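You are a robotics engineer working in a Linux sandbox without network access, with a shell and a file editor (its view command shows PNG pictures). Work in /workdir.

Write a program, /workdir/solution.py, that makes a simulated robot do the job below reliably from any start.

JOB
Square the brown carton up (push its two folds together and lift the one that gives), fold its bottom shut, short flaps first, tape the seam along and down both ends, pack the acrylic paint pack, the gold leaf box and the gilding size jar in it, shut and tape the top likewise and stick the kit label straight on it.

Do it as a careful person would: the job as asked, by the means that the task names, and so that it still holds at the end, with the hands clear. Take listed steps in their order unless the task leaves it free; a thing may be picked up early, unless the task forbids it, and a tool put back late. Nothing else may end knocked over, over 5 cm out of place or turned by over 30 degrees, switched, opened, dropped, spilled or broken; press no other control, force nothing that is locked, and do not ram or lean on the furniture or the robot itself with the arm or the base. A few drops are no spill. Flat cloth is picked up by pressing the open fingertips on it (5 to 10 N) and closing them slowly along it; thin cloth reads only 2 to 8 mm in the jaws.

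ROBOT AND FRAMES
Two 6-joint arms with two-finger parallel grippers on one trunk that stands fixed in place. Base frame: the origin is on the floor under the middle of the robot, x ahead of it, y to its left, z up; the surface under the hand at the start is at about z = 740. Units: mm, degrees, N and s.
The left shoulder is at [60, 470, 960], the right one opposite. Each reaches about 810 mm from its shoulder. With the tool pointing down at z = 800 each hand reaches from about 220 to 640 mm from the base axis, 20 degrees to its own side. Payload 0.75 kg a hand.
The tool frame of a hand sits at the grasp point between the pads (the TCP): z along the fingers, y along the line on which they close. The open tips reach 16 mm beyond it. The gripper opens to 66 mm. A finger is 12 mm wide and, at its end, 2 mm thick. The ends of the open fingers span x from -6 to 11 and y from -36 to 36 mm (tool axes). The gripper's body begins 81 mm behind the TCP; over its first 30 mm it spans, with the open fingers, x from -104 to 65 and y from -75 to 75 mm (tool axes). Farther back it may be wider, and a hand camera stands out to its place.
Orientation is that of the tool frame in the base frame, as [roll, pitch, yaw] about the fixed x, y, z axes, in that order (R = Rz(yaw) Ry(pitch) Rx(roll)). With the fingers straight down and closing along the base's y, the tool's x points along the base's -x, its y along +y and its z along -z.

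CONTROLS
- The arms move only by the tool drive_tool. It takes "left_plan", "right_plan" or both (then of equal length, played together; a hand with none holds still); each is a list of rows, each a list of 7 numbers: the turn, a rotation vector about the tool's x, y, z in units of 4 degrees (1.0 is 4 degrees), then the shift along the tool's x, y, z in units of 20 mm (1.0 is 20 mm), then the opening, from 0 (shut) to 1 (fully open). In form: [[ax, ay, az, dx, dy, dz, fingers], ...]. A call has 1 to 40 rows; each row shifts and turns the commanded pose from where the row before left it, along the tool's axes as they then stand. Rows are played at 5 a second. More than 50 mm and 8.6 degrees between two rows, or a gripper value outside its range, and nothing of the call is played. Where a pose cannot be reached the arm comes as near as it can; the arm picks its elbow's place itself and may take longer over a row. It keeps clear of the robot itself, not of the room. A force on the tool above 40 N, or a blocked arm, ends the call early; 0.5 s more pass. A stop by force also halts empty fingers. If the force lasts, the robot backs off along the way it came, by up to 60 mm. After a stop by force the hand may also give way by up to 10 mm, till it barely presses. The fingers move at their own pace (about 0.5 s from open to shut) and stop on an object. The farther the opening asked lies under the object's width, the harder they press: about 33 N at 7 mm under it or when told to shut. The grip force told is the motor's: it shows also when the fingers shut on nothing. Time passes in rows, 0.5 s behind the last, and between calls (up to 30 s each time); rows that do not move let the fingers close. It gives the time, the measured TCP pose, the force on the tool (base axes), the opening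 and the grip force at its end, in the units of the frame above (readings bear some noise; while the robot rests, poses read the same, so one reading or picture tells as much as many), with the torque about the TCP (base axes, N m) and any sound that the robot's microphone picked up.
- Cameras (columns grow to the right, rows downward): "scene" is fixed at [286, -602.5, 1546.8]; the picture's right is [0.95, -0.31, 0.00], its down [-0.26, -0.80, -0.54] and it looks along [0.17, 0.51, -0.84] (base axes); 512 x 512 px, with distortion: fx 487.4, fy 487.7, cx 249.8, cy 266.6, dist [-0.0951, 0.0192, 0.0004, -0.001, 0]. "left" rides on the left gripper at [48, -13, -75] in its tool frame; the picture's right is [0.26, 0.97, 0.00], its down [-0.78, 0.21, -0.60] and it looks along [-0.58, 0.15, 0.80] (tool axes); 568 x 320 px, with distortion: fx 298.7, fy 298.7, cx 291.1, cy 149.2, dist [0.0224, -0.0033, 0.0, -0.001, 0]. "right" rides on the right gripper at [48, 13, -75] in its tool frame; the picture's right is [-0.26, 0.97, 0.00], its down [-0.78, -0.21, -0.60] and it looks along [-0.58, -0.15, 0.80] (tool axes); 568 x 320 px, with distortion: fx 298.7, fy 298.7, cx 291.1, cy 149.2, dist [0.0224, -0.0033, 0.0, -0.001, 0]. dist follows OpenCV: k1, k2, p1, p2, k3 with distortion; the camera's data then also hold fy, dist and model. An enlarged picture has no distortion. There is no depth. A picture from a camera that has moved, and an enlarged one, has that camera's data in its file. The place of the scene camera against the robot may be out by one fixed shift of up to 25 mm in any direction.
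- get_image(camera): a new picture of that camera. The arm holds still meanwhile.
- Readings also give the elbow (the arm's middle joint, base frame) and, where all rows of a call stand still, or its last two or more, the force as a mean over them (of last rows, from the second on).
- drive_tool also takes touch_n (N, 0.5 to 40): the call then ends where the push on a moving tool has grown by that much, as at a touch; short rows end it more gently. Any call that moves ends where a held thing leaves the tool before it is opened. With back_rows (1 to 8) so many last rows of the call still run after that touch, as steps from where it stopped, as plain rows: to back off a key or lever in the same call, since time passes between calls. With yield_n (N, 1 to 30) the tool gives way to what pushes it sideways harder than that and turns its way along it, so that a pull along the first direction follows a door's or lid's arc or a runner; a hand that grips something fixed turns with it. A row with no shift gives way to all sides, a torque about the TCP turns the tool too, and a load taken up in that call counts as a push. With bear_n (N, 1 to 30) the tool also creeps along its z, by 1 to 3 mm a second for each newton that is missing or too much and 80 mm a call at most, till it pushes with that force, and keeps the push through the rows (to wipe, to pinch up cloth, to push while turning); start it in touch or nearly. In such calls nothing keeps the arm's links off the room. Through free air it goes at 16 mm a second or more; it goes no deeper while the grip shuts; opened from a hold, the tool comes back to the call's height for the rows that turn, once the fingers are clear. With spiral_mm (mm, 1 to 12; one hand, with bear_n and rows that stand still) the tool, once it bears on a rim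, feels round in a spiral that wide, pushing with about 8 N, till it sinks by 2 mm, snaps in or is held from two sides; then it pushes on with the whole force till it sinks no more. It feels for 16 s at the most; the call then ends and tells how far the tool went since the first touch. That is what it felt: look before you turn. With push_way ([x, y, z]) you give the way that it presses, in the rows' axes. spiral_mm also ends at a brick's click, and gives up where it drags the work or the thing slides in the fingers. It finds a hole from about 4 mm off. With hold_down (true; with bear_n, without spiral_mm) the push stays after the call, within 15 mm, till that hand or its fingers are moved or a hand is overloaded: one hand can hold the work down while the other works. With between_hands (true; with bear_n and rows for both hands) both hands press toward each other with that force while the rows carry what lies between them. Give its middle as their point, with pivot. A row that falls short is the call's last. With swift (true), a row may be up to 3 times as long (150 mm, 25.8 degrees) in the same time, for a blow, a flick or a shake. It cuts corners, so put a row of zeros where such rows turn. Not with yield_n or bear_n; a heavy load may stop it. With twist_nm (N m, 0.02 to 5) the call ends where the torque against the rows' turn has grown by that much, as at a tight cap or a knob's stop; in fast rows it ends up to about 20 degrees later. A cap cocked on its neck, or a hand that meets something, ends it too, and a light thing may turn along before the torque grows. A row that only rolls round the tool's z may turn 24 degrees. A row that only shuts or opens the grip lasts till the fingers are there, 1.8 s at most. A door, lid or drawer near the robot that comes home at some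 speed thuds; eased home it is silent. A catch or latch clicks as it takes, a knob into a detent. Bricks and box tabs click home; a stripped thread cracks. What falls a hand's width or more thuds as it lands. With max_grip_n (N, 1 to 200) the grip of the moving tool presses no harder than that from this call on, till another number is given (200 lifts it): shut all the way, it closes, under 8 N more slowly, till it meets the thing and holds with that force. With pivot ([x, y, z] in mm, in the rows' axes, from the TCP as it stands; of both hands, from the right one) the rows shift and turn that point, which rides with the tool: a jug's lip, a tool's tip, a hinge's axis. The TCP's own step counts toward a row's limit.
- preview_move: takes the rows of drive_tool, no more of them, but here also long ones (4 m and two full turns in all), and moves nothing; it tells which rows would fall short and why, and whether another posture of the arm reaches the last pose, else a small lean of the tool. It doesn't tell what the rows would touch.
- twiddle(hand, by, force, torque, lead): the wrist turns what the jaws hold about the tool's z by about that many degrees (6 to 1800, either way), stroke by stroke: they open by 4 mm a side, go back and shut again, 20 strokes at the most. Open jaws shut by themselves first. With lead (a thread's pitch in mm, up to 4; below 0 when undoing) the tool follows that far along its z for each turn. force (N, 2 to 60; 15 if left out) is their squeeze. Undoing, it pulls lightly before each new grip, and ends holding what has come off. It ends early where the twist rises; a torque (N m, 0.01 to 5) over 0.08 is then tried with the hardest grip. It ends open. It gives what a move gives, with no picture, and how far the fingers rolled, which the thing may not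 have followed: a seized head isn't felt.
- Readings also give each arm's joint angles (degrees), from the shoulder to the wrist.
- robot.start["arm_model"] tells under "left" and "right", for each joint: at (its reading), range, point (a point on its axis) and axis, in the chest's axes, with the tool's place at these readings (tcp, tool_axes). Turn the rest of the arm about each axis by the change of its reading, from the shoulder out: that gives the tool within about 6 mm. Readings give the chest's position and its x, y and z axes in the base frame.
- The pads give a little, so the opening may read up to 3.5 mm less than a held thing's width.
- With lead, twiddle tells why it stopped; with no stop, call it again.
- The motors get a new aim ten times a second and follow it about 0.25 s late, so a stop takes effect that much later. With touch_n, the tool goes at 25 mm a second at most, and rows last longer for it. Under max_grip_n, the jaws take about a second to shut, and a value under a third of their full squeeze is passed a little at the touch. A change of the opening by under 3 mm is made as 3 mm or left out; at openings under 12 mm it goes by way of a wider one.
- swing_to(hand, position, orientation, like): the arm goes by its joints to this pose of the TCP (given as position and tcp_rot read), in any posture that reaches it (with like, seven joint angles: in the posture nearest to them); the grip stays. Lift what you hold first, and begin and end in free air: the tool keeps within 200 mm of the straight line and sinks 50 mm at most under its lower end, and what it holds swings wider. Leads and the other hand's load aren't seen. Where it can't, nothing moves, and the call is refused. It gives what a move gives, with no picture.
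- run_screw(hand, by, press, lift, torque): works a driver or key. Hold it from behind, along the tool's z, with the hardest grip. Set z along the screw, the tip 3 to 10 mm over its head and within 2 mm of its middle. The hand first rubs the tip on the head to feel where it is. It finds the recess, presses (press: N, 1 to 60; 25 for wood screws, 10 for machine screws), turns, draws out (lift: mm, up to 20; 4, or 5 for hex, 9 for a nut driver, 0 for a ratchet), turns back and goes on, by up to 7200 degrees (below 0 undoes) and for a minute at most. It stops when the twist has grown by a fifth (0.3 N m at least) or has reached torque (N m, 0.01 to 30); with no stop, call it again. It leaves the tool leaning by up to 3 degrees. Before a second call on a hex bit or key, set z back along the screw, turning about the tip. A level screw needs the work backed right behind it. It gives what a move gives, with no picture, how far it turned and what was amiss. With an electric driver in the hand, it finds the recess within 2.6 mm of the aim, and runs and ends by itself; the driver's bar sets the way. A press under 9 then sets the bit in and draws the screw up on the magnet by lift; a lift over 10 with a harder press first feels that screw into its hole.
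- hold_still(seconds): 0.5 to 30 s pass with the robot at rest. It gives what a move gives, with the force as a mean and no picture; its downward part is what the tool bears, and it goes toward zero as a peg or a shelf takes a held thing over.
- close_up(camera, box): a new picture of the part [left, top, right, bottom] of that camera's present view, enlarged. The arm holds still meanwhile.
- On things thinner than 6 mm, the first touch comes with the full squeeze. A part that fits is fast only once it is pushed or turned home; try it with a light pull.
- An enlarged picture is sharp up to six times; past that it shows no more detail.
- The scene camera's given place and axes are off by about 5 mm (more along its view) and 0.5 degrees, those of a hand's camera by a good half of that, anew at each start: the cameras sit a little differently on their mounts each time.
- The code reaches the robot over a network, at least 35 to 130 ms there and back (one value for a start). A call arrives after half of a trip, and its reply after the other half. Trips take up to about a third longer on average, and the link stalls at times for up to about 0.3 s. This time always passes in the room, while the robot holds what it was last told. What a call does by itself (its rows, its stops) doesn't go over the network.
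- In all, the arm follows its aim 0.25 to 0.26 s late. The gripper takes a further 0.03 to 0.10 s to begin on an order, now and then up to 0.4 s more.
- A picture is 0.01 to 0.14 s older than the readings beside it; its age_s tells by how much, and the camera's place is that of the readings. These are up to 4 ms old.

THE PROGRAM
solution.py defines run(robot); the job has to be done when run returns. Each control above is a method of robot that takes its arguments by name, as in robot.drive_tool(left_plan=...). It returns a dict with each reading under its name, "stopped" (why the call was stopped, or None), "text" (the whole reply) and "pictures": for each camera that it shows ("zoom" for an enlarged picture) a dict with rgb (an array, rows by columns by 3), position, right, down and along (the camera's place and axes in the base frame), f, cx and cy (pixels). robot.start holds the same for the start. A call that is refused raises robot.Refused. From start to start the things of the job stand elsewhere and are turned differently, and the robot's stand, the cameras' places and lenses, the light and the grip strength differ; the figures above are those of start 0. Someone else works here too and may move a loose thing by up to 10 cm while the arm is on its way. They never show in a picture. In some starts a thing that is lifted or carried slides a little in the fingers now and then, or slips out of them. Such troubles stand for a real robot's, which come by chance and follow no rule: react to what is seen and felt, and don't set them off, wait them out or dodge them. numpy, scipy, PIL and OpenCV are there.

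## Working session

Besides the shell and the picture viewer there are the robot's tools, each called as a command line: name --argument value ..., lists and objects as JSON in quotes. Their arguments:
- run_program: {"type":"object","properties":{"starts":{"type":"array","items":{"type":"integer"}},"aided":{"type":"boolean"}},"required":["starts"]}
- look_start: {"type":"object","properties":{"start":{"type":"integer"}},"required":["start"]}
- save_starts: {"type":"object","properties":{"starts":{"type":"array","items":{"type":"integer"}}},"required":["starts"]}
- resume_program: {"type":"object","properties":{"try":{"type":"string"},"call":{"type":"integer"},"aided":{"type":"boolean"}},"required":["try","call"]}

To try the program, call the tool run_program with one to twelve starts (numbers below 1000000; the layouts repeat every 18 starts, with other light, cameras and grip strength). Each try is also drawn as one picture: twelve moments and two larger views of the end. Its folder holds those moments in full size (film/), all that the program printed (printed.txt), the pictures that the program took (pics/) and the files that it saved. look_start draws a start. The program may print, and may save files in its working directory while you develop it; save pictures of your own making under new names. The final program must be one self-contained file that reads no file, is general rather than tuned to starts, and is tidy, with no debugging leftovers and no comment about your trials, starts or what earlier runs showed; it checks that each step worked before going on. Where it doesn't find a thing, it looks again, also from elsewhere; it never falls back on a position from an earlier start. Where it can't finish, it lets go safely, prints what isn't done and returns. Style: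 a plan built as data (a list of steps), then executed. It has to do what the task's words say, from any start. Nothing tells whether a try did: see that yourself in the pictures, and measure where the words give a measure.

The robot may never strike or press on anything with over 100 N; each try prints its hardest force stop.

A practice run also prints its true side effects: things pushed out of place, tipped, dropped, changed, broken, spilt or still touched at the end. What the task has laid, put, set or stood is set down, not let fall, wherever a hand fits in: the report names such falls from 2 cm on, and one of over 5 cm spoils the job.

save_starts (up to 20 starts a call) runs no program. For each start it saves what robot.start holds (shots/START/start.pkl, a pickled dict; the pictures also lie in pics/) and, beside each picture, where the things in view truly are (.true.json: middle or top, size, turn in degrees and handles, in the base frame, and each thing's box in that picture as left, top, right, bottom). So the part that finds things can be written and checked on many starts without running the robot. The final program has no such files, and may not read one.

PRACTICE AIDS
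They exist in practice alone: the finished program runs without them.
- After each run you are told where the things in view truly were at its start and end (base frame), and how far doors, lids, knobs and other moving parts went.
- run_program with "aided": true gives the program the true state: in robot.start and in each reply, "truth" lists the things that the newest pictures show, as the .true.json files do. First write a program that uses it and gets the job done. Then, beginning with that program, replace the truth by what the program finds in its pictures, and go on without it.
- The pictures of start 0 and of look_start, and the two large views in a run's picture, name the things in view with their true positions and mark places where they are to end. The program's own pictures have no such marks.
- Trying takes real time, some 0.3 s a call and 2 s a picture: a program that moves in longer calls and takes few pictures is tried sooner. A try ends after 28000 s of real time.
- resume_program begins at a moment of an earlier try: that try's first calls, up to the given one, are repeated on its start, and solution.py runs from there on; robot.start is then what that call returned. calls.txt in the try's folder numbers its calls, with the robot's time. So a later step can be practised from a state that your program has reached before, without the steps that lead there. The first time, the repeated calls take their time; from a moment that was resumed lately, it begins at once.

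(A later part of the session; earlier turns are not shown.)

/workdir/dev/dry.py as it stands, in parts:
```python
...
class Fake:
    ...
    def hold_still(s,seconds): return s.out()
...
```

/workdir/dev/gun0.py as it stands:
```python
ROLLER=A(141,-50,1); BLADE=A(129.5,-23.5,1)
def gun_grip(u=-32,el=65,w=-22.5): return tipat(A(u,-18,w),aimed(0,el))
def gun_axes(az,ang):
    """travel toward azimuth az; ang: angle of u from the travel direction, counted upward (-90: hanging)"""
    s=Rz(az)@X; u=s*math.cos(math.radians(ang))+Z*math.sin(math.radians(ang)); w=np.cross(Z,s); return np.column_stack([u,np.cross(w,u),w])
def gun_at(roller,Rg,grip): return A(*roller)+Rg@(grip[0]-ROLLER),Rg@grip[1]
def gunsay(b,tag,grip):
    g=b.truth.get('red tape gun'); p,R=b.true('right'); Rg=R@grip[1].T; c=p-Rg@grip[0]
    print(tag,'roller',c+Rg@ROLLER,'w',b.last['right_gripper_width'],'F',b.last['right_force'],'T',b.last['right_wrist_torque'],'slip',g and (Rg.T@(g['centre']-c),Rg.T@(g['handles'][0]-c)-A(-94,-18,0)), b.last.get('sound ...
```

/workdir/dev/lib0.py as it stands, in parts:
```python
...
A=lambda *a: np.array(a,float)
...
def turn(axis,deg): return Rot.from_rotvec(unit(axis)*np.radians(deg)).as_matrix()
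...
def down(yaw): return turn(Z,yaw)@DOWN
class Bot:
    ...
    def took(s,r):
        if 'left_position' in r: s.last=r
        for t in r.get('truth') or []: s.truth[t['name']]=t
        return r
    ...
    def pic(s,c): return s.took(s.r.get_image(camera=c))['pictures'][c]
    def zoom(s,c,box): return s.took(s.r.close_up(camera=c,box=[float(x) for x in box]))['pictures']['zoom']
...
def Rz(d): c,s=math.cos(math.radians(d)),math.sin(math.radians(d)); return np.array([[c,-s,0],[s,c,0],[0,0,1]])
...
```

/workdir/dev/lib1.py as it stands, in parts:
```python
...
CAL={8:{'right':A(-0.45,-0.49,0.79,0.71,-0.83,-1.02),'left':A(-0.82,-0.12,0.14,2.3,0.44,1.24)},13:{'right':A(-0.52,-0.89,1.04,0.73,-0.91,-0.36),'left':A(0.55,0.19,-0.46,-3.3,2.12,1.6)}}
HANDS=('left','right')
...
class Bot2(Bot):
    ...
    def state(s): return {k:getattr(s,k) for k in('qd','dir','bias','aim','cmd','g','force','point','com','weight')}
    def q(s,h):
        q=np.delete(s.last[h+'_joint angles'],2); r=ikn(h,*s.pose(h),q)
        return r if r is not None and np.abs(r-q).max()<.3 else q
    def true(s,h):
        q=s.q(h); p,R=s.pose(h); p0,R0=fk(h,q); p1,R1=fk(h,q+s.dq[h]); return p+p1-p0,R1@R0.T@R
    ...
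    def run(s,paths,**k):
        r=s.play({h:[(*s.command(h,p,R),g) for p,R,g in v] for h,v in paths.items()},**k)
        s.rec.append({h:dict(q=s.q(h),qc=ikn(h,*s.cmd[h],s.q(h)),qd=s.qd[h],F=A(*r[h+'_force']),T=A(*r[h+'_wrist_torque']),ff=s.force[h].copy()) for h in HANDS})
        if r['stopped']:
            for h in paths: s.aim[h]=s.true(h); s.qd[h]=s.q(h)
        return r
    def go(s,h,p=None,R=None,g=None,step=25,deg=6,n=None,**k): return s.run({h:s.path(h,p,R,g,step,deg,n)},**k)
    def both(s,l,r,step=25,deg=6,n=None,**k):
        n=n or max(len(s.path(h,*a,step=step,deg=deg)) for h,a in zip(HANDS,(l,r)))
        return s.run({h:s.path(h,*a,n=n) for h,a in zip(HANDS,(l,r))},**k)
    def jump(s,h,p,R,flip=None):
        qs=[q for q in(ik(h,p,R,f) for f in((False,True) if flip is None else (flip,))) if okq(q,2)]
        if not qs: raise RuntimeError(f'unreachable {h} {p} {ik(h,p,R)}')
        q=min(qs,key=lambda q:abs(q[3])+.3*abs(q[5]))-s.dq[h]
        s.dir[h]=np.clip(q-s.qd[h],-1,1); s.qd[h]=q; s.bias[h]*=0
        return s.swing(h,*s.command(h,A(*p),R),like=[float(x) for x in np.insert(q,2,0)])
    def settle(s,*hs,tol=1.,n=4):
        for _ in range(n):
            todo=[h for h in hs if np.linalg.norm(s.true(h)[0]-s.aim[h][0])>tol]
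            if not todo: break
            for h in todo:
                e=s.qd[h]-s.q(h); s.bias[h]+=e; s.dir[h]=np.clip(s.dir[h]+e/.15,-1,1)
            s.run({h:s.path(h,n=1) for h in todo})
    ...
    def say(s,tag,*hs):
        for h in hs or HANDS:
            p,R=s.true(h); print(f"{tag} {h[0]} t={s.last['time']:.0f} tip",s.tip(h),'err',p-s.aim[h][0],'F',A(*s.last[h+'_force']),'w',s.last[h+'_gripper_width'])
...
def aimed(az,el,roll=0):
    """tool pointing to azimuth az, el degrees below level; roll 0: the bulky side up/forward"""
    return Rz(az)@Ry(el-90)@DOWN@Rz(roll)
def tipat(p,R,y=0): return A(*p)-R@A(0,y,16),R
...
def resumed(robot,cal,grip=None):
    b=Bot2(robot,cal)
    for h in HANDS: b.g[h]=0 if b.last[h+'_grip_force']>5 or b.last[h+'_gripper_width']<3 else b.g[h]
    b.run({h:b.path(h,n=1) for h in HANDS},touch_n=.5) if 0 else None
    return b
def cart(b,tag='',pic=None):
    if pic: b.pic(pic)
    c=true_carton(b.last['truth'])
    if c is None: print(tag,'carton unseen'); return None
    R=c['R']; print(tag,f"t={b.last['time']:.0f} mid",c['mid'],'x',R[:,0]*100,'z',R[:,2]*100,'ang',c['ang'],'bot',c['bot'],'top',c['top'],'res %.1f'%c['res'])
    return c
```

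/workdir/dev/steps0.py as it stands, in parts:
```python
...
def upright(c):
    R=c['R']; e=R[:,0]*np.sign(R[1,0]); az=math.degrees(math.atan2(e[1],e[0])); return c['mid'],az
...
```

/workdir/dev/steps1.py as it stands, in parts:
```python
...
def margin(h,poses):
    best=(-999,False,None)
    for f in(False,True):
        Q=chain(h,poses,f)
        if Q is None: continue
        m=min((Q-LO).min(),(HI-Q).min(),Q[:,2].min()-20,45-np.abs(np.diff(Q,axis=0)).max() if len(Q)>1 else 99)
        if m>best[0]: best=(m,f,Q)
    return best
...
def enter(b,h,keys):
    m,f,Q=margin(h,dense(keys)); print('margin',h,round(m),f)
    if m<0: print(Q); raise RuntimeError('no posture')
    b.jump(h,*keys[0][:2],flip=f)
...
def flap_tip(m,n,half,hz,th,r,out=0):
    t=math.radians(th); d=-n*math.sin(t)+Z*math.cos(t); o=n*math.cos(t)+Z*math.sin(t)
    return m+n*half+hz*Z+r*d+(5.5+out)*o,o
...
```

```bash
cd /workdir; cat $(ls -d runs/* | tail -1)/printed.txt | sed 's/ z \[.*\] ang/ ang/; s/ top .*//' | head -28
```

```text
stood t=114 mid [361.4 -87.  866.3] x [   0.6 -100.     0. ] ang 88.7 bot [ 1.3 -0.   0.   0. ]
margin left 9 True
margin right 22 True
near t=131 mid [361.1 -88.3 866.3] x [   1.3 -100.    -0. ] ang 88.7 bot [ 1.3 -0.   0.   0.3]
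0 t=132 mid [361.1 -88.3 866.3] x [   1.3 -100.    -0. ] ang 88.7 bot [ 1.3 -0.   0.   0.3]
15 t=133 mid [361.  -88.  866.4] x [   0.9 -100.     0. ] ang 88.7 bot [ 1.3 10.7  0.  10.5]
30 t=134 mid [361.  -88.  866.3] x [   0.9 -100.     0. ] ang 88.7 bot [ 1.3 26.1  0.  24.9]
45 t=136 mid [361.2 -88.  866.2] x [   1.1 -100.    -0. ] ang 88.7 bot [ 1.3 42.7  0.  41. ]
60 t=137 mid [361.1 -88.1 866.2] x [   1. -100.   -0.] ang 88.7 bot [ 1.3 57.7  0.  55.6]
75 t=138 mid [359.4 -88.  866. ] x [   1.2 -100.    -0. ] ang 88.7 bot [ 1.3 73.2  0.  68.6]
90 t=140 mid [357.9 -88.1 866. ] x [   0.9 -100.     0. ] ang 88.7 bot [ 1.3 86.5  0.  81.3]
105 t=141 mid [357.9 -88.  865.9] x [   0.9 -100.     0. ] ang 88.7 bot [  1.3 100.6   0.   95.8]
120 t=142 mid [357.9 -88.  866. ] x [   0.9 -100.     0. ] ang 88.7 bot [  1.3 115.4   0.  108.9]
138 t=144 mid [357.4 -87.9 866. ] x [   1.2 -100.     0.1] ang 88.7 bot [  1.3 129.7   0.  127.5]
in l t=146 tip [348.7 -13.5 888.3] err [2.7 0.8 2.5] F [  6.5 -13.7   1.4] w 0.0
in r t=146 tip [ 346.3 -158.2  888. ] err [-0.7  1.6  2.2] F [2.4 5.9 9.1] w 0.0
hold t=157 mid [358.2 -88.1 866.1] x [   1.4 -100.    -0.2] ang 88.6 bot [  1.3 129.4   0.  129.7]
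rel t=164 mid [359.  -88.3 866. ] x [   1.3 -100.    -0.1] ang 88.6 bot [ 1.3 77.8  0.  78. ]
rel t=170 mid [359.  -88.3 866. ] x [   1.3 -100.    -0.1] ang 88.6 bot [ 1.3 77.8  0.  78. ]
in l t=179 tip [348.3 -12.7 888.3] err [2.2 1.5 2.5] F [  7.3 -13.5   0.4] w 0.0
in r t=179 tip [ 345.6 -158.9  888.2] err [-1.3  0.9  2.4] F [0.8 4.9 9.6] w 0.0
hold t=209 mid [359.5 -88.4 866.1] x [   1.6 -100.    -0.2] ang 88.5 bot [  1.2 129.6   0.  130. ]
rel t=217 mid [360.4 -88.4 866. ] x [   0.9 -100.    -0.1] ang 88.8 bot [ 1.2 78.1  0.  78.3]
rel t=222 mid [360.4 -88.4 866. ] x [   0.9 -100.    -0.1] ang 88.8 bot [ 1.2 78.1  0.  78.3]
in l t=231 tip [348.7 -13.  887.8] err [2.6 1.2 2. ] F [  5.8 -13.9   0.2] w 0.0
in r t=231 tip [ 344.6 -158.9  888.2] err [-2.3  0.9  2.4] F [-0.3  4.   8.6] w 0.0
hold t=293 mid [360.2 -88.4 866. ] x [   1.3 -100.    -0.1] ang 88.7 bot [  1.2 129.6   0.  129.7]
rel t=300 mid [360.6 -88.2 866. ] x [   0.8 -100.    -0.1] ang 88.7 bot [ 1.2 78.1  0.  78.5]
```

```bash
cd /workdir; cat >> dev/steps1.py <<'E'
def long_flaps(b,s0=-30,g=.6,rolls=(0,0)):
    c=cart(b,'stood','scene'); m=c['mid']; e=c['R'][:,0]*np.sign(c['R'][0,0]); az=math.degrees(math.atan2(e[1],e[0])); e=Rz(az)@X; n=Rz(az+90)@X
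    def H(th,r,out=0):
        k=np.clip((th-20)/60,0,1)
        return [(*tipat(flap_tip(m+s0*e,s*n,75,50.5,th,r,out)[0],aimed(az-90*s,20+15*k,ro)),g) for s,ro in zip((1,-1),rolls)]
    way=[(0,60,0),(10,60,1),(20,60,2),(30,60,3),(45,60,4),(60,58,4),(75,55,5),(85,52,6),(91,50,8)]
    for i,h in enumerate(HANDS): p,R,_=H(0,60,30)[i]; enter(b,h,[(p+50*Z,R)]+[H(t,r)[i][:2] for t,r,_ in way])
    b.both(*H(0,60,30)); b.both(*H(0,60,8)); b.settle(*HANDS); cart(b,'near')
    def go(th,r,F,out=0):
        for h,s in zip(HANDS,(1,-1)): b.force[h]=-F*flap_tip(m,s*n,75,50.5,th,r)[1]
        b.both(*H(th,r,out),n=3)
    for w in way: go(*w); cart(b,w[0])
    b.say('shut'); b.pic('scene')
    top=m+s0*e+56*Z; R=b.aim['left'][1]
    b.force['left']=-3*Z; b.go('left',*tipat(top+15*n+5*Z,R),n=3); b.go('left',*tipat(top-10*n+5*Z,R),n=4); cart(b,'over')
    b.force['left']=-14*Z; b.go('left',*tipat(top-10*n,R),n=4); cart(b,'down')
    b.force['right']*=0; p,R=b.aim['right']; b.go('right',p,n=2); b.go('right',p-60*n+60*Z); cart(b,'alone'); b.say('alone')
E
cat > dev/e11.py <<'E'
def run(robot):
    b=resumed(robot,CAL[13])
    long_flaps(b)
    b.go('right',A(330,-400,1000)); b.zoom('scene',[150,150,330,330])
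    pickle.dump(b.state(),open('state.pkl','wb'))
E
dev/mk.sh lib0.py vis0.py lib1.py gun0.py col0.py steps0.py steps1.py e11.py; tail -1 runs/036_start13/calls.txt; cat > dev/p.sh <<'E'
#!/bin/bash
cat $(ls -d /workdir/runs/* | tail -1)/printed.txt | sed -E 's/ z \[[^]]*\] ang/ ang/; s/ top .*//; s/  +/ /g' | head -${1:-40}
E
chmod +x dev/p.sh
```

```text
158 337.7 s get_image
```

resume_program --try "runs/036_start13" --call 158 --aided true

```text
start 13: the program ran to its end; ended at 373 s after 26 calls; force stops 1, the hardest at 41 N; side effects: kit carton back bottom is still touched; picture: runs/037_start13/film.png
truly, at the start (base frame, mm): brown carton middle [410.0, -125.0, 742.0], turned -90.0 degrees; acrylic paint pack middle [320.0, 199.0, 754.0], turned 149.0 degrees; brown carton inside top [365.0, -125.0, 818.0], turned -90.0 degrees; gold leaf box middle [301.0, 39.0, 756.0], turned 50.0 degrees; gilding size jar middle [423.0, 211.0, 760.0], turned 166.0 degrees; kit label middle [505.0, 90.0, 815.0], turned -90.0 degrees; brown carton left bottom flap middle [325.0, -95.0, 748.0], turned to 0.0 degrees (shut 90.0, open 0.0); brown carton front bottom flap middle [321.0, -125.0, 742.0], turned to 0.0 degrees (shut 90.0, open 0.0); brown carton left wall middle [410.0, -95.0, 748.0], turned to 2.0 degrees (shut 90.0, open 0.0); brown carton back bottom flap middle [321.0, -275.0, 751.0], turned to 0.0 degrees (shut 90.0, open 0.0); brown carton back wall middle [410.0, -275.0, 751.0], turned to 178.0 degrees (shut 90.0, open 0.0); brown carton right bottom flap middle [325.0, -305.0, 744.0], turned to -0.0 degrees (shut 90.0, open 0.0); brown carton left top flap middle [495.0, -95.0, 748.0], turned to 0.0 degrees (shut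 90.0, open 0.0); label feeder middle [531.0, 90.0, 777.0], turned -90.0 degrees; brown carton front top flap middle [499.0, -125.0, 742.0], turned to 0.0 degrees (shut 90.0, open 0.0); brown carton right wall middle [410.0, -305.0, 744.0], turned to 2.0 degrees (shut 90.0, open 0.0)
truly, at the end (base frame, mm): brown carton middle [378.0, -167.0, 866.0], turned -16.0 degrees; acrylic paint pack middle [320.0, 199.0, 754.0], turned 149.0 degrees; gold leaf box middle [333.0, 363.0, 756.0], turned 89.0 degrees; brown carton back bottom flap middle [422.0, -22.0, 955.0], turned to 3.2 degrees (shut 90.0, open 0.0); brown carton back wall middle [423.0, -20.0, 866.0], turned to 90.6 degrees (shut 90.0, open 0.0); brown carton right bottom flap middle [467.0, -113.0, 921.0], turned to 77.8 degrees (shut 90.0, open 0.0); brown carton left bottom flap middle [334.0, -75.0, 921.0], turned to 78.2 degrees (shut 90.0, open 0.0); brown carton right wall middle [503.0, -124.0, 866.0], turned to 89.4 degrees (shut 90.0, open 0.0); brown carton back top flap middle [423.0, -20.0, 778.0], turned to 0.4 degrees (shut 90.0, open 0.0); brown carton front bottom flap middle [379.0, -165.0, 955.0], turned to 3.2 degrees (shut 90.0, open 0.0); brown carton left wall middle [298.0, -64.0, 866.0], turned to 89.4 degrees (shut 90.0, open 0.0); label feeder middle [531.0, 90.0, 777.0], turned -90.0 degrees; brown carton right top flap middle [503.0, -124.0, 782.0], turned to 0.0 degrees (shut 90.0, open 0.0); brown carton left top flap middle [299.0, -64.0, 782.0], turned to 1.2 degrees (shut 90.0, open 0.0); brown carton front top flap middle [379.0, -166.0, 778.0], turned to 1.4 degrees (shut 90.0, open 0.0); red tape gun middle [424.0, -516.0, 769.0], turned 10.0 degrees
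truly, parts that move: brown carton left bottom flap turns from 90 (shut) to 0 (open) degrees: 0 at the start, 0 to 130.5 on the way, 78.2 at the end; brown carton front bottom flap turns from 90 (shut) to 0 (open) degrees: 0 at the start, -0.3 to 15.6 on the way, 3.2 at the end; brown carton left wall turns from 90 (shut) to 0 (open) degrees: 2 at the start, 2 to 90.6 on the way, 89.4 at the end; brown carton back bottom flap turns from 90 (shut) to 0 (open) degrees: 0 at the start, 0 to 15.6 on the way, 3.2 at the end; brown carton back wall turns from 90 (shut) to 0 (open) degrees: 178 at the start, 89.4 to 178 on the way, 90.6 at the end; brown carton right bottom flap turns from 90 (shut) to 0 (open) degrees: -0 at the start, -0 to 129.9 on the way, 77.8 at the end; brown carton left top flap turns from 90 (shut) to 0 (open) degrees: 0 at the start, 0 to 1.3 on the way, 1.2 at the end; brown carton front top flap turns from 90 (shut) to 0 (open) degrees: 0 at the start, -1.5 to 3.5 on the way, 1.4 at the end
-0.  100. ] ang 89.9 bot [14.8 78.8 14.8 78.8] top [ 0.2 -0.   1.6  1.2] res 1.1
45 t=357 mid [377.4 -79.6 865.9] x [99.5 -9.5  0. ] z [ -0.    0.2 100. ] ang 89.9 bot [15.6 79.2 15.6 79.2] top [-1.5 -0.   3.3  1.2] res 1.7
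STOP stopped in row 3 (right hand): the force on the tool passed its limit at 41 N (the readings are from after the stop); the commanded pose is now the measured one
60 t=358 mid [373.1 -75.2 866.1] x [ 98.4 -17.9  -0.1] z [  0.1  -0.1 100. ] ang 89.9 bot [ 9.9 78.5 11.8 78.7] top [-0.8 -0.   0.3  1.2] res 1.3
STOP stopped in row 3 (left hand): the arm was blocked (hand on something outside); the commanded pose is now the measured one
75 t=360 mid [374.6 -63.7 866.1] x [ 98.  -20.1  -0. ] z [  0.   -0.1 100. ] ang 90.0 bot [ 6.4 78.2 10.6 78.5] top [-0.1 -0.   0.4  1.2] res 1.4
STOP stopped in row 3 (left hand): the arm was blocked (hand on something outside); the commanded pose is now the measured one
85 t=361 mid [375. -62. 866.] x [ 97.8 -20.8  -0.1] z [  0.1   0.1 100. ] ang 90.1 bot [ 4.5 78.2  7.4 78.4] top [-0.8 -0.   1.4  1.2] res 1.4
STOP stopped in row 3 (left hand): the arm was blocked (hand on something outside); the commanded pose is now the measured one
91 t=363 mid [375.  -62.1 866. ] x [ 97.9 -20.6  -0.1] z [  0.1  -0.1 100. ] ang 89.9 bot [ 3.4 78.2  5.  78.4] top [-0.2 -0.   1.2  1.2] res 1.4
shut l t=363 tip [446.8  14.4 932.9] err [0. 0. 0.] F [ 5.1 -0.2 -0.9] w 39.8
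shut r t=363 tip [ 380.5 -146.2  917.6] err [0. 0. 0.] F [0.9 0.3 0.5] w 39.6
STOP stopped in row 3 (left hand): the arm was blocked (hand on something outside); the commanded pose is now the measured one
STOP stopped in row 4 (left hand): the arm was blocked (hand on something outside); the commanded pose is now the measured one
over t=366 mid [399.8 -84.8 870.5] x [ 96.5 -26.3   0. ] z [-1.6 -5.9 99.8] ang 89.6 bot [ 3.3 78.1  5.  78.4] top [ 3.5 -0.   0.4  1.2] res 1.9
STOP stopped in row 4 (left hand): the arm was blocked (hand on something outside); the commanded pose is now the measured one
down t=368 mid [399.8 -89.  870.6] x [ 96.6 -26.    0. ] z [-1.6 -6.1 99.8] ang 90.6 bot [ 3.2 78.1  3.2 78.4] top [ 2.7 -0.   0.4  1.2] res 1.8
alone t=370 mid [400.6 -93.7 866. ] x [ 96.  -28.1   0.1] z [ -0.1  -0.  100. ] ang 89.4 bot [ 3.2 77.8  3.2 78.2] top [1.4 0.  0.4 1.2] res 1.7
alone l t=370 tip [457.1 -10.  928.8] err [-1.9 -0.9 -0.3] F [ 3.8 -3.1 -1.4] w 40.0
alone r t=370 tip [ 389.  -231.7  980.4] err [ 12.9 -25.7   2.7] F [ 1.9  1.6 -4.6] w 39.6
```

```bash
cd /workdir; python - <<'E'
s=open('dev/steps1.py').read()
a=s.index('def long_flaps')
s=s[:a]+'''def seam(c):
    e=c['R'][:,0]*np.sign(c['R'][0,0]); az=math.degrees(math.atan2(e[1],e[0])); return c['mid'],az,Rz(az)@X,Rz(az+90)@X
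def long_flaps(b,g=.6):
    m,az,e,n=seam(cart(b,'stood','scene'))
    def H(s,th,r,out=0,s0=0):
        k=np.clip((th-20)/60,0,1)
        return (*tipat(flap_tip(m+s0*e,s*n,75,50.5,th,r,out)[0],aimed(az-90*s,15+15*k)),g)
    way=[(0,68,0),(10,68,.5),(20,68,1),(30,68,1.5),(45,66,2),(60,62,3),(75,56,4),(85,52,5),(91,50,10)]
    def ready(h,s): p,R,_=H(s,0,68,30); enter(b,h,[(p+50*Z,R)]+[H(s,t,r)[:2] for t,r,_ in way]); b.go(h,*H(s,0,68,30)); b.go(h,*H(s,0,68,8)); b.settle(h)
    def fold(h,s):
        for th,r,F in way: b.force[h]=-F*flap_tip(m,s*n,75,50.5,th,r)[1]; b.go(h,*H(s,th,r),n=4); cart(b,th)
    R=down(az+90); P=m-25*n+50.5*Z
    enter(b,'right',[tipat(P+130*Z,R),tipat(P,R)]); b.go('right',*tipat(P+35*Z,R),1); b.settle('right',tol=.7)
    b.force['right']=-3*Z; b.go('right',*tipat(P-10*Z,R),step=8); cart(b,'shorts'); b.say('','right')
    ready('left',1); fold('left',1)
    b.force['right']*=0; b.go('right',*tipat(P+110*Z,R),step=15); cart(b,'right out'); b.go('right',*tipat(P+110*Z-130*n,R))
    ready('right',-1); fold('right',-1)
    b.say('shut'); b.pic('scene')
    top=m+56*Z; R=b.aim['left'][1]
    b.force['left']=-3*Z; b.go('left',*tipat(top+15*n+5*Z-20*e,R),n=3); b.go('left',*tipat(top-10*n+5*Z-40*e,R),n=4); cart(b,'over')
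    b.force['left']=-14*Z; b.go('left',*tipat(top-10*n-40*e,R),n=4); cart(b,'down')
    b.force['right']*=0; p,R=b.aim['right']; b.go('right',p,n=2); b.go('right',p-60*n+60*Z); cart(b,'alone'); b.say('alone')
'''
open('dev/steps1.py','w').write(s)
s=open('dev/lib1.py').read()
s=s.replace("            for h in paths: s.aim[h]=s.true(h); s.qd[h]=s.q(h)\n","            for h in paths: s.aim[h]=s.true(h); s.qd[h]=s.q(h)\n            if 'touch_n' not in k: cart(s,'stop'); s.say('stop'); raise RuntimeError('stopped')\n")
open('dev/lib1.py','w').write(s)
E
dev/mk.sh lib0.py vis0.py lib1.py gun0.py col0.py steps0.py steps1.py e11.py
```

```text
(no output)
```

resume_program --try "runs/036_start13" --call 158 --aided true

```text
start 13: the program crashed; ended at 370 s after 22 calls; force stops 1, the hardest at 40 N; side effects: none; picture: runs/038_start13/film.png
truly, at the start (base frame, mm): brown carton middle [410.0, -125.0, 742.0], turned -90.0 degrees; acrylic paint pack middle [320.0, 199.0, 754.0], turned 149.0 degrees; brown carton inside top [365.0, -125.0, 818.0], turned -90.0 degrees; gold leaf box middle [301.0, 39.0, 756.0], turned 50.0 degrees; gilding size jar middle [423.0, 211.0, 760.0], turned 166.0 degrees; kit label middle [505.0, 90.0, 815.0], turned -90.0 degrees; brown carton left bottom flap middle [325.0, -95.0, 748.0], turned to 0.0 degrees (shut 90.0, open 0.0); brown carton front bottom flap middle [321.0, -125.0, 742.0], turned to 0.0 degrees (shut 90.0, open 0.0); brown carton left wall middle [410.0, -95.0, 748.0], turned to 2.0 degrees (shut 90.0, open 0.0); brown carton back bottom flap middle [321.0, -275.0, 751.0], turned to 0.0 degrees (shut 90.0, open 0.0); brown carton back wall middle [410.0, -275.0, 751.0], turned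 to 178.0 degrees (shut 90.0, open 0.0); brown carton right bottom flap middle [325.0, -305.0, 744.0], turned to -0.0 degrees (shut 90.0, open 0.0); brown carton left top flap middle [495.0, -95.0, 748.0], turned to 0.0 degrees (shut 90.0, open 0.0); label feeder middle [531.0, 90.0, 777.0], turned -90.0 degrees; brown carton front top flap middle [499.0, -125.0, 742.0], turned to 0.0 degrees (shut 90.0, open 0.0); brown carton right wall middle [410.0, -305.0, 744.0], turned to 2.0 degrees (shut 90.0, open 0.0)
truly, at the end (base frame, mm): brown carton middle [369.0, -220.0, 866.0], turned -4.0 degrees; acrylic paint pack middle [320.0, 199.0, 754.0], turned 149.0 degrees; brown carton inside top [374.0, -143.0, 911.0], turned -4.0 degrees; gold leaf box middle [333.0, 363.0, 756.0], turned 89.0 degrees; gilding size jar middle [423.0, 211.0, 760.0], turned 166.0 degrees; kit label middle [505.0, 90.0, 815.0], turned -90.0 degrees; brown carton back bottom flap middle [386.0, -69.0, 955.0], turned to 2.6 degrees (shut 90.0, open 0.0); brown carton left bottom flap middle [308.0, -140.0, 921.0], turned to 78.5 degrees (shut 90.0, open 0.0); brown carton front bottom flap middle [369.0, -219.0, 955.0], turned to 0.5 degrees (shut 90.0, open 0.0); brown carton back wall middle [386.0, -67.0, 866.0], turned to 92.5 degrees (shut 90.0, open 0.0); brown carton right bottom flap middle [446.0, -147.0, 916.0], turned to 86.2 degrees (shut 90.0, open 0.0); brown carton left wall middle [271.0, -135.0, 866.0], turned to 87.5 degrees (shut 90.0, open 0.0); brown carton right wall middle [484.0, -151.0, 866.0], turned to 87.5 degrees (shut 90.0, open 0.0); brown carton back top flap middle [386.0, -67.0, 778.0], turned to 0.6 degrees (shut 90.0, open 0.0); brown carton right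 top flap middle [484.0, -151.0, 782.0], turned to -0.0 degrees (shut 90.0, open 0.0); brown carton front top flap middle [369.0, -218.0, 778.0], turned to 1.7 degrees (shut 90.0, open 0.0)
truly, parts that move: brown carton left bottom flap turns from 90 (shut) to 0 (open) degrees: 0 at the start, 0 to 108 on the way, 78.5 at the end; brown carton front bottom flap turns from 90 (shut) to 0 (open) degrees: 0 at the start, -0.1 to 3.8 on the way, 0.5 at the end; brown carton left wall turns from 90 (shut) to 0 (open) degrees: 2 at the start, 2 to 87.5 on the way, 87.5 at the end; brown carton back bottom flap turns from 90 (shut) to 0 (open) degrees: 0 at the start, 0 to 15.2 on the way, 2.6 at the end; brown carton back wall turns from 90 (shut) to 0 (open) degrees: 178 at the start, 92.5 to 178 on the way, 92.5 at the end; brown carton right bottom flap turns from 90 (shut) to 0 (open) degrees: -0 at the start, -0 to 101.1 on the way, 86.2 at the end; brown carton left top flap turns from 90 (shut) to 0 (open) degrees: 0 at the start, 0 to 1.2 on the way, 1.2 at the end; brown carton front top flap turns from 90 (shut) to 0 (open) degrees: 0 at the start, 0 to 9.5 on the way, 1.7 at the end
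.1 14.4 98.4] top [ 4.7 -0.   0.9  1.2] res 1.8
30 t=361 mid [376.5 -98.8 866.3] x [99.6 -9.   0.1] z [ -0.2  -1.4 100. ] ang 87.4 bot [ 0.5 98.3 15.2 98.8] top [ 9.5 -0.   0.9  1.2] res 2.2
45 t=362 mid [ 376.7 -112.5  873.8] x [99.6 -8.7  0. ] z [ -1.1 -12.   99.3] ang 87.4 bot [  0.5 101.1   7.2 107.4] top [ 4.  -0.   0.9  1.2] res 2.0
60 t=363 mid [ 378.7 -132.7  871. ] x [99.6 -8.9  0. ] z [-0.7 -6.9 99.8] ang 87.4 bot [  0.5  94.6   2.6 108. ] top [ 3.7 -0.   0.9  1.2] res 1.8
75 t=365 mid [ 378.8 -141.   866. ] x [99.6 -8.5 -0.1] z [  0.1  -0.1 100. ] ang 87.5 bot [  0.5  88.4   2.9 102.6] top [ 1.9 -0.   0.5  1.2] res 1.9
85 t=366 mid [ 378.8 -141.   866. ] x [99.6 -8.5 -0.1] z [  0.1  -0.1 100. ] ang 87.5 bot [  0.5  88.5   2.9 102.6] top [ 1.9 -0.   0.5  1.2] res 1.9
91 t=368 mid [ 378.8 -141.   866. ] x [99.6 -8.5 -0.1] z [  0.1  -0.1 100. ] ang 87.5 bot [  0.5  88.5   2.7 102.8] top [ 1.9 -0.   0.6  1.2] res 1.9
STOP stopped in row 9 (right hand): the force on the tool passed its limit at 40 N (the readings are from after the stop) (hand on the other arm); the commanded pose is now the measured one
stop t=370 mid [ 377.5 -143.2  866.1] x [99.7 -7.2 -0. ] z [ -0.   -0.2 100. ] ang 87.5 bot [ 0.5 86.2  2.6 78.5] top [ 1.7 -0.   0.6  1.2] res 1.3
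stop l t=370 tip [398.  -56.2 960.8] err [18.8  2.9 38.7] F [-0.1  0.8  1.1] w 40.0
stop r t=370 tip [ 375.1 -128.5  974. ] err [0. 0. 0.] F [4.5 4.5 3.1] w 65.6
Traceback (most recent call last):
  File "solution.py", line 518, in run
    long_flaps(b)
    ~~~~~~~~~~^^^
  File "solution.py", line 509, in long_flaps
    b.force['right']*=0; b.go('right',*tipat(P+110*Z,R),step=15); cart(b,'right out'); b.go('right',*tipat(P+110*Z-130*n,R))
                         ~~~~^^^^^^^^^^^^^^^^^^^^^^^^^^^^^^^^^^^
  File "solution.py", line 249, in go
    def go(s,h,p=None,R=None,g=None,step=25,deg=6,n=None,**k): return s.run({h:s.path(h,p,R,g,step,deg,n)},**k)
                                                                      ~~~~~^^^^^^^^^^^^^^^^^^^^^^^^^^^^^^^^^^^^
  File "solution.py", line 247, in run
    if 'touch_n' not in k: cart(s,'stop'); s.say('stop'); raise RuntimeError('stopped')
                                                          ^^^^^^^^^^^^^^^^^^^^^^^^^^^^^
RuntimeError: stopped
```

```bash
cd /workdir; dev/p.sh 20
```

```text
stood t=338 mid [376.3 -83.3 866. ] x [99.6 -8.6 0. ] ang 87.4 bot [-0.1 78.2 0. 78.4]
margin right 25 False
shorts t=346 mid [376.3 -83.2 866. ] x [99.6 -8.6 0.1] ang 87.4 bot [-0.1 97.5 0. 97.7]
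 r t=346 tip [ 374.1 -107.4 908.9] err [0. 0.8 2.3] F [0.8 0.6 7.6] w 65.8
margin left 36 False
0 t=356 mid [376.3 -83.2 866. ] x [99.6 -8.6 0.1] ang 87.4 bot [-0.1 98. 1.4 98.1]
10 t=358 mid [376.8 -83.6 866.3] x [99.6 -8.7 -0. ] ang 87.4 bot [ 0.2 98. 9.4 98.2]
20 t=359 mid [376.5 -88.4 866.3] x [99.6 -9.1 0.1] ang 87.4 bot [ 3.8 98.1 14.4 98.4]
30 t=361 mid [376.5 -98.8 866.3] x [99.6 -9. 0.1] ang 87.4 bot [ 0.5 98.3 15.2 98.8]
45 t=362 mid [ 376.7 -112.5 873.8] x [99.6 -8.7 0. ] ang 87.4 bot [ 0.5 101.1 7.2 107.4]
60 t=363 mid [ 378.7 -132.7 871. ] x [99.6 -8.9 0. ] ang 87.4 bot [ 0.5 94.6 2.6 108. ]
75 t=365 mid [ 378.8 -141. 866. ] x [99.6 -8.5 -0.1] ang 87.5 bot [ 0.5 88.4 2.9 102.6]
85 t=366 mid [ 378.8 -141. 866. ] x [99.6 -8.5 -0.1] ang 87.5 bot [ 0.5 88.5 2.9 102.6]
91 t=368 mid [ 378.8 -141. 866. ] x [99.6 -8.5 -0.1] ang 87.5 bot [ 0.5 88.5 2.7 102.8]
STOP stopped in row 9 (right hand): the force on the tool passed its limit at 40 N (the readings are from after the stop) (hand on the other arm); the commanded pose is now the measured one
stop t=370 mid [ 377.5 -143.2 866.1] x [99.7 -7.2 -0. ] ang 87.5 bot [ 0.5 86.2 2.6 78.5]
stop l t=370 tip [398. -56.2 960.8] err [18.8 2.9 38.7] F [-0.1 0.8 1.1] w 40.0
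stop r t=370 tip [ 375.1 -128.5 974. ] err [0. 0. 0.] F [4.5 4.5 3.1] w 65.6
Traceback (most recent call last):
```

```bash
cd /workdir; python - <<'E'
s=open('dev/steps1.py').read()
a=s.index('def long_flaps')
s=s[:a]+'''def first_long(b,top=80,r=52):
    c=cart(b,'stood','scene'); m,az=upright(c); e=Rz(az)@X; n=Rz(az+90)@X
    R=down(az-90); P=m-25*n+50.5*Z; hinge=m+75*n+50.5*Z
    def B(th,roll,out=0):
        Q=turn(e,th); return hinge+Q@(r*Z+1.75*n+(100+out)*e),Q@aimed(az+180,0,roll)
    roll=max((0,180),key=lambda ro:margin('left',[B(t,ro) for t in range(0,top+1,10)])[0])
    enter(b,'left',[B(0,roll,60)]+[B(t,roll) for t in range(0,top+1,10)])
    enter(b,'right',[tipat(P+130*Z,R),tipat(P,R)]); b.go('right',*tipat(P+35*Z,R),1); b.settle('right',tol=.7)
    b.force['right']=-2*Z; b.go('right',*tipat(P-8*Z,R),step=8); cart(b,'shorts')
    b.go('left',*B(0,roll,25),.4); b.settle('left'); b.go('left',*B(0,roll),step=10); b.go('left',g=0,n=6,max_grip_n=25); cart(b,'pinched')
    for t in range(20,top+1,20): b.run({'left':[(*B(k,roll),0) for k in np.linspace(t-16,t,5)]}); cart(b,t)
    b.force['right']*=0; b.go('right',*tipat(P+110*Z,R),step=15); cart(b,'right out')
    b.took(b.r.hold_still(seconds=5))
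    b.run({'left':[(*B(k,roll),0) for k in np.linspace(top-4,top*.6,8)]}); b.go('left',g=.3,n=3); b.go('left',*B(top*.6,roll,70)); cart(b,'first')
def turn_bend(b,to,az1,top=62):
    h='right'; c=cart(b,'stood','scene'); m,az=upright(c)
    def at(m,a,dz=0,flip=0,th=0):
        e=Rz(a)@X; n=Rz(a-90)@X; Q=turn(e,-th); return m+75*n+50.5*Z+Q@((63+dz)*Z+1.75*n),Q@down(a+flip)
    m1=A(*to,m[2]); ks=lambda f:[at(m,az,50,f)]+[at(m+(m1-m)*k,az+(az1-az)*k,0,f) for k in np.linspace(0,1,25)]+[at(m1,az1,0,f,t) for t in np.linspace(4,top,15)]
    f=max((0,180),key=lambda f:margin(h,ks(f))[0]); K=ks(f); enter(b,h,K)
    b.go(h,g=.5,n=2); b.settle(h); b.go(h,*K[1],step=15); b.settle(h,n=2)
    b.go(h,g=0,n=6,max_grip_n=25); cart(b,'pinched')
    b.run({h:[(*k,0) for k in K[2:26]]}); b.settle(h,n=2); cart(b,'turned')
    for i in(26,31,36): b.run({h:[(*k,0) for k in K[i:i+5]]}); cart(b,i)
    b.took(b.r.hold_still(seconds=6))
    b.run({h:[(*at(m1,az1,0,f,t),0) for t in np.linspace(top-3,top*.6,7)]}); b.go(h,g=.3,n=3); b.go(h,*at(m1,az1,60,f,top*.6)); cart(b,'second')
def close_both(b,s0=-35,el=21,g=.6,F=12):
    h='left'; m,az,e,n=seam(cart(b,'stood','scene')); R=aimed(az-90,el,180); top=m+s0*e+54*Z
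    K=[tipat(top+l*n+z*Z,R) for l,z in((-32,95),(-32,62),(-28,40),(-20,20),(-12,6),(-10,2))]
    enter(b,h,K); b.go(h,g=g,n=2); b.settle(h)
    for k,f in zip(K[1:],(0,1,3,6,F)): b.force[h]=-f*Z; b.go(h,*k,n=5); cart(b,f)
    b.say('shut',h)
'''
open('dev/steps1.py','w').write(s)
E
cat > dev/e11.py <<'E'
def run(robot):
    b=resumed(robot,CAL[13])
    first_long(b)
    turn_bend(b,(370,-100),180)
    b.jump('right',A(330,-400,1000),down(0))
    close_both(b)
    b.zoom('scene',[150,150,330,330])
    pickle.dump(b.state(),open('state.pkl','wb'))
E
dev/mk.sh lib0.py vis0.py lib1.py gun0.py col0.py steps0.py steps1.py e11.py; grep -n -E "get_image|swing" runs/036_start13/calls.txt | tail -4 | tr '\n' ';'
```

```text
138:138 307.5 s get_image;140:140 310.3 s get_image;141:141 314.1 s swing_to;158:158 337.7 s get_image;
```

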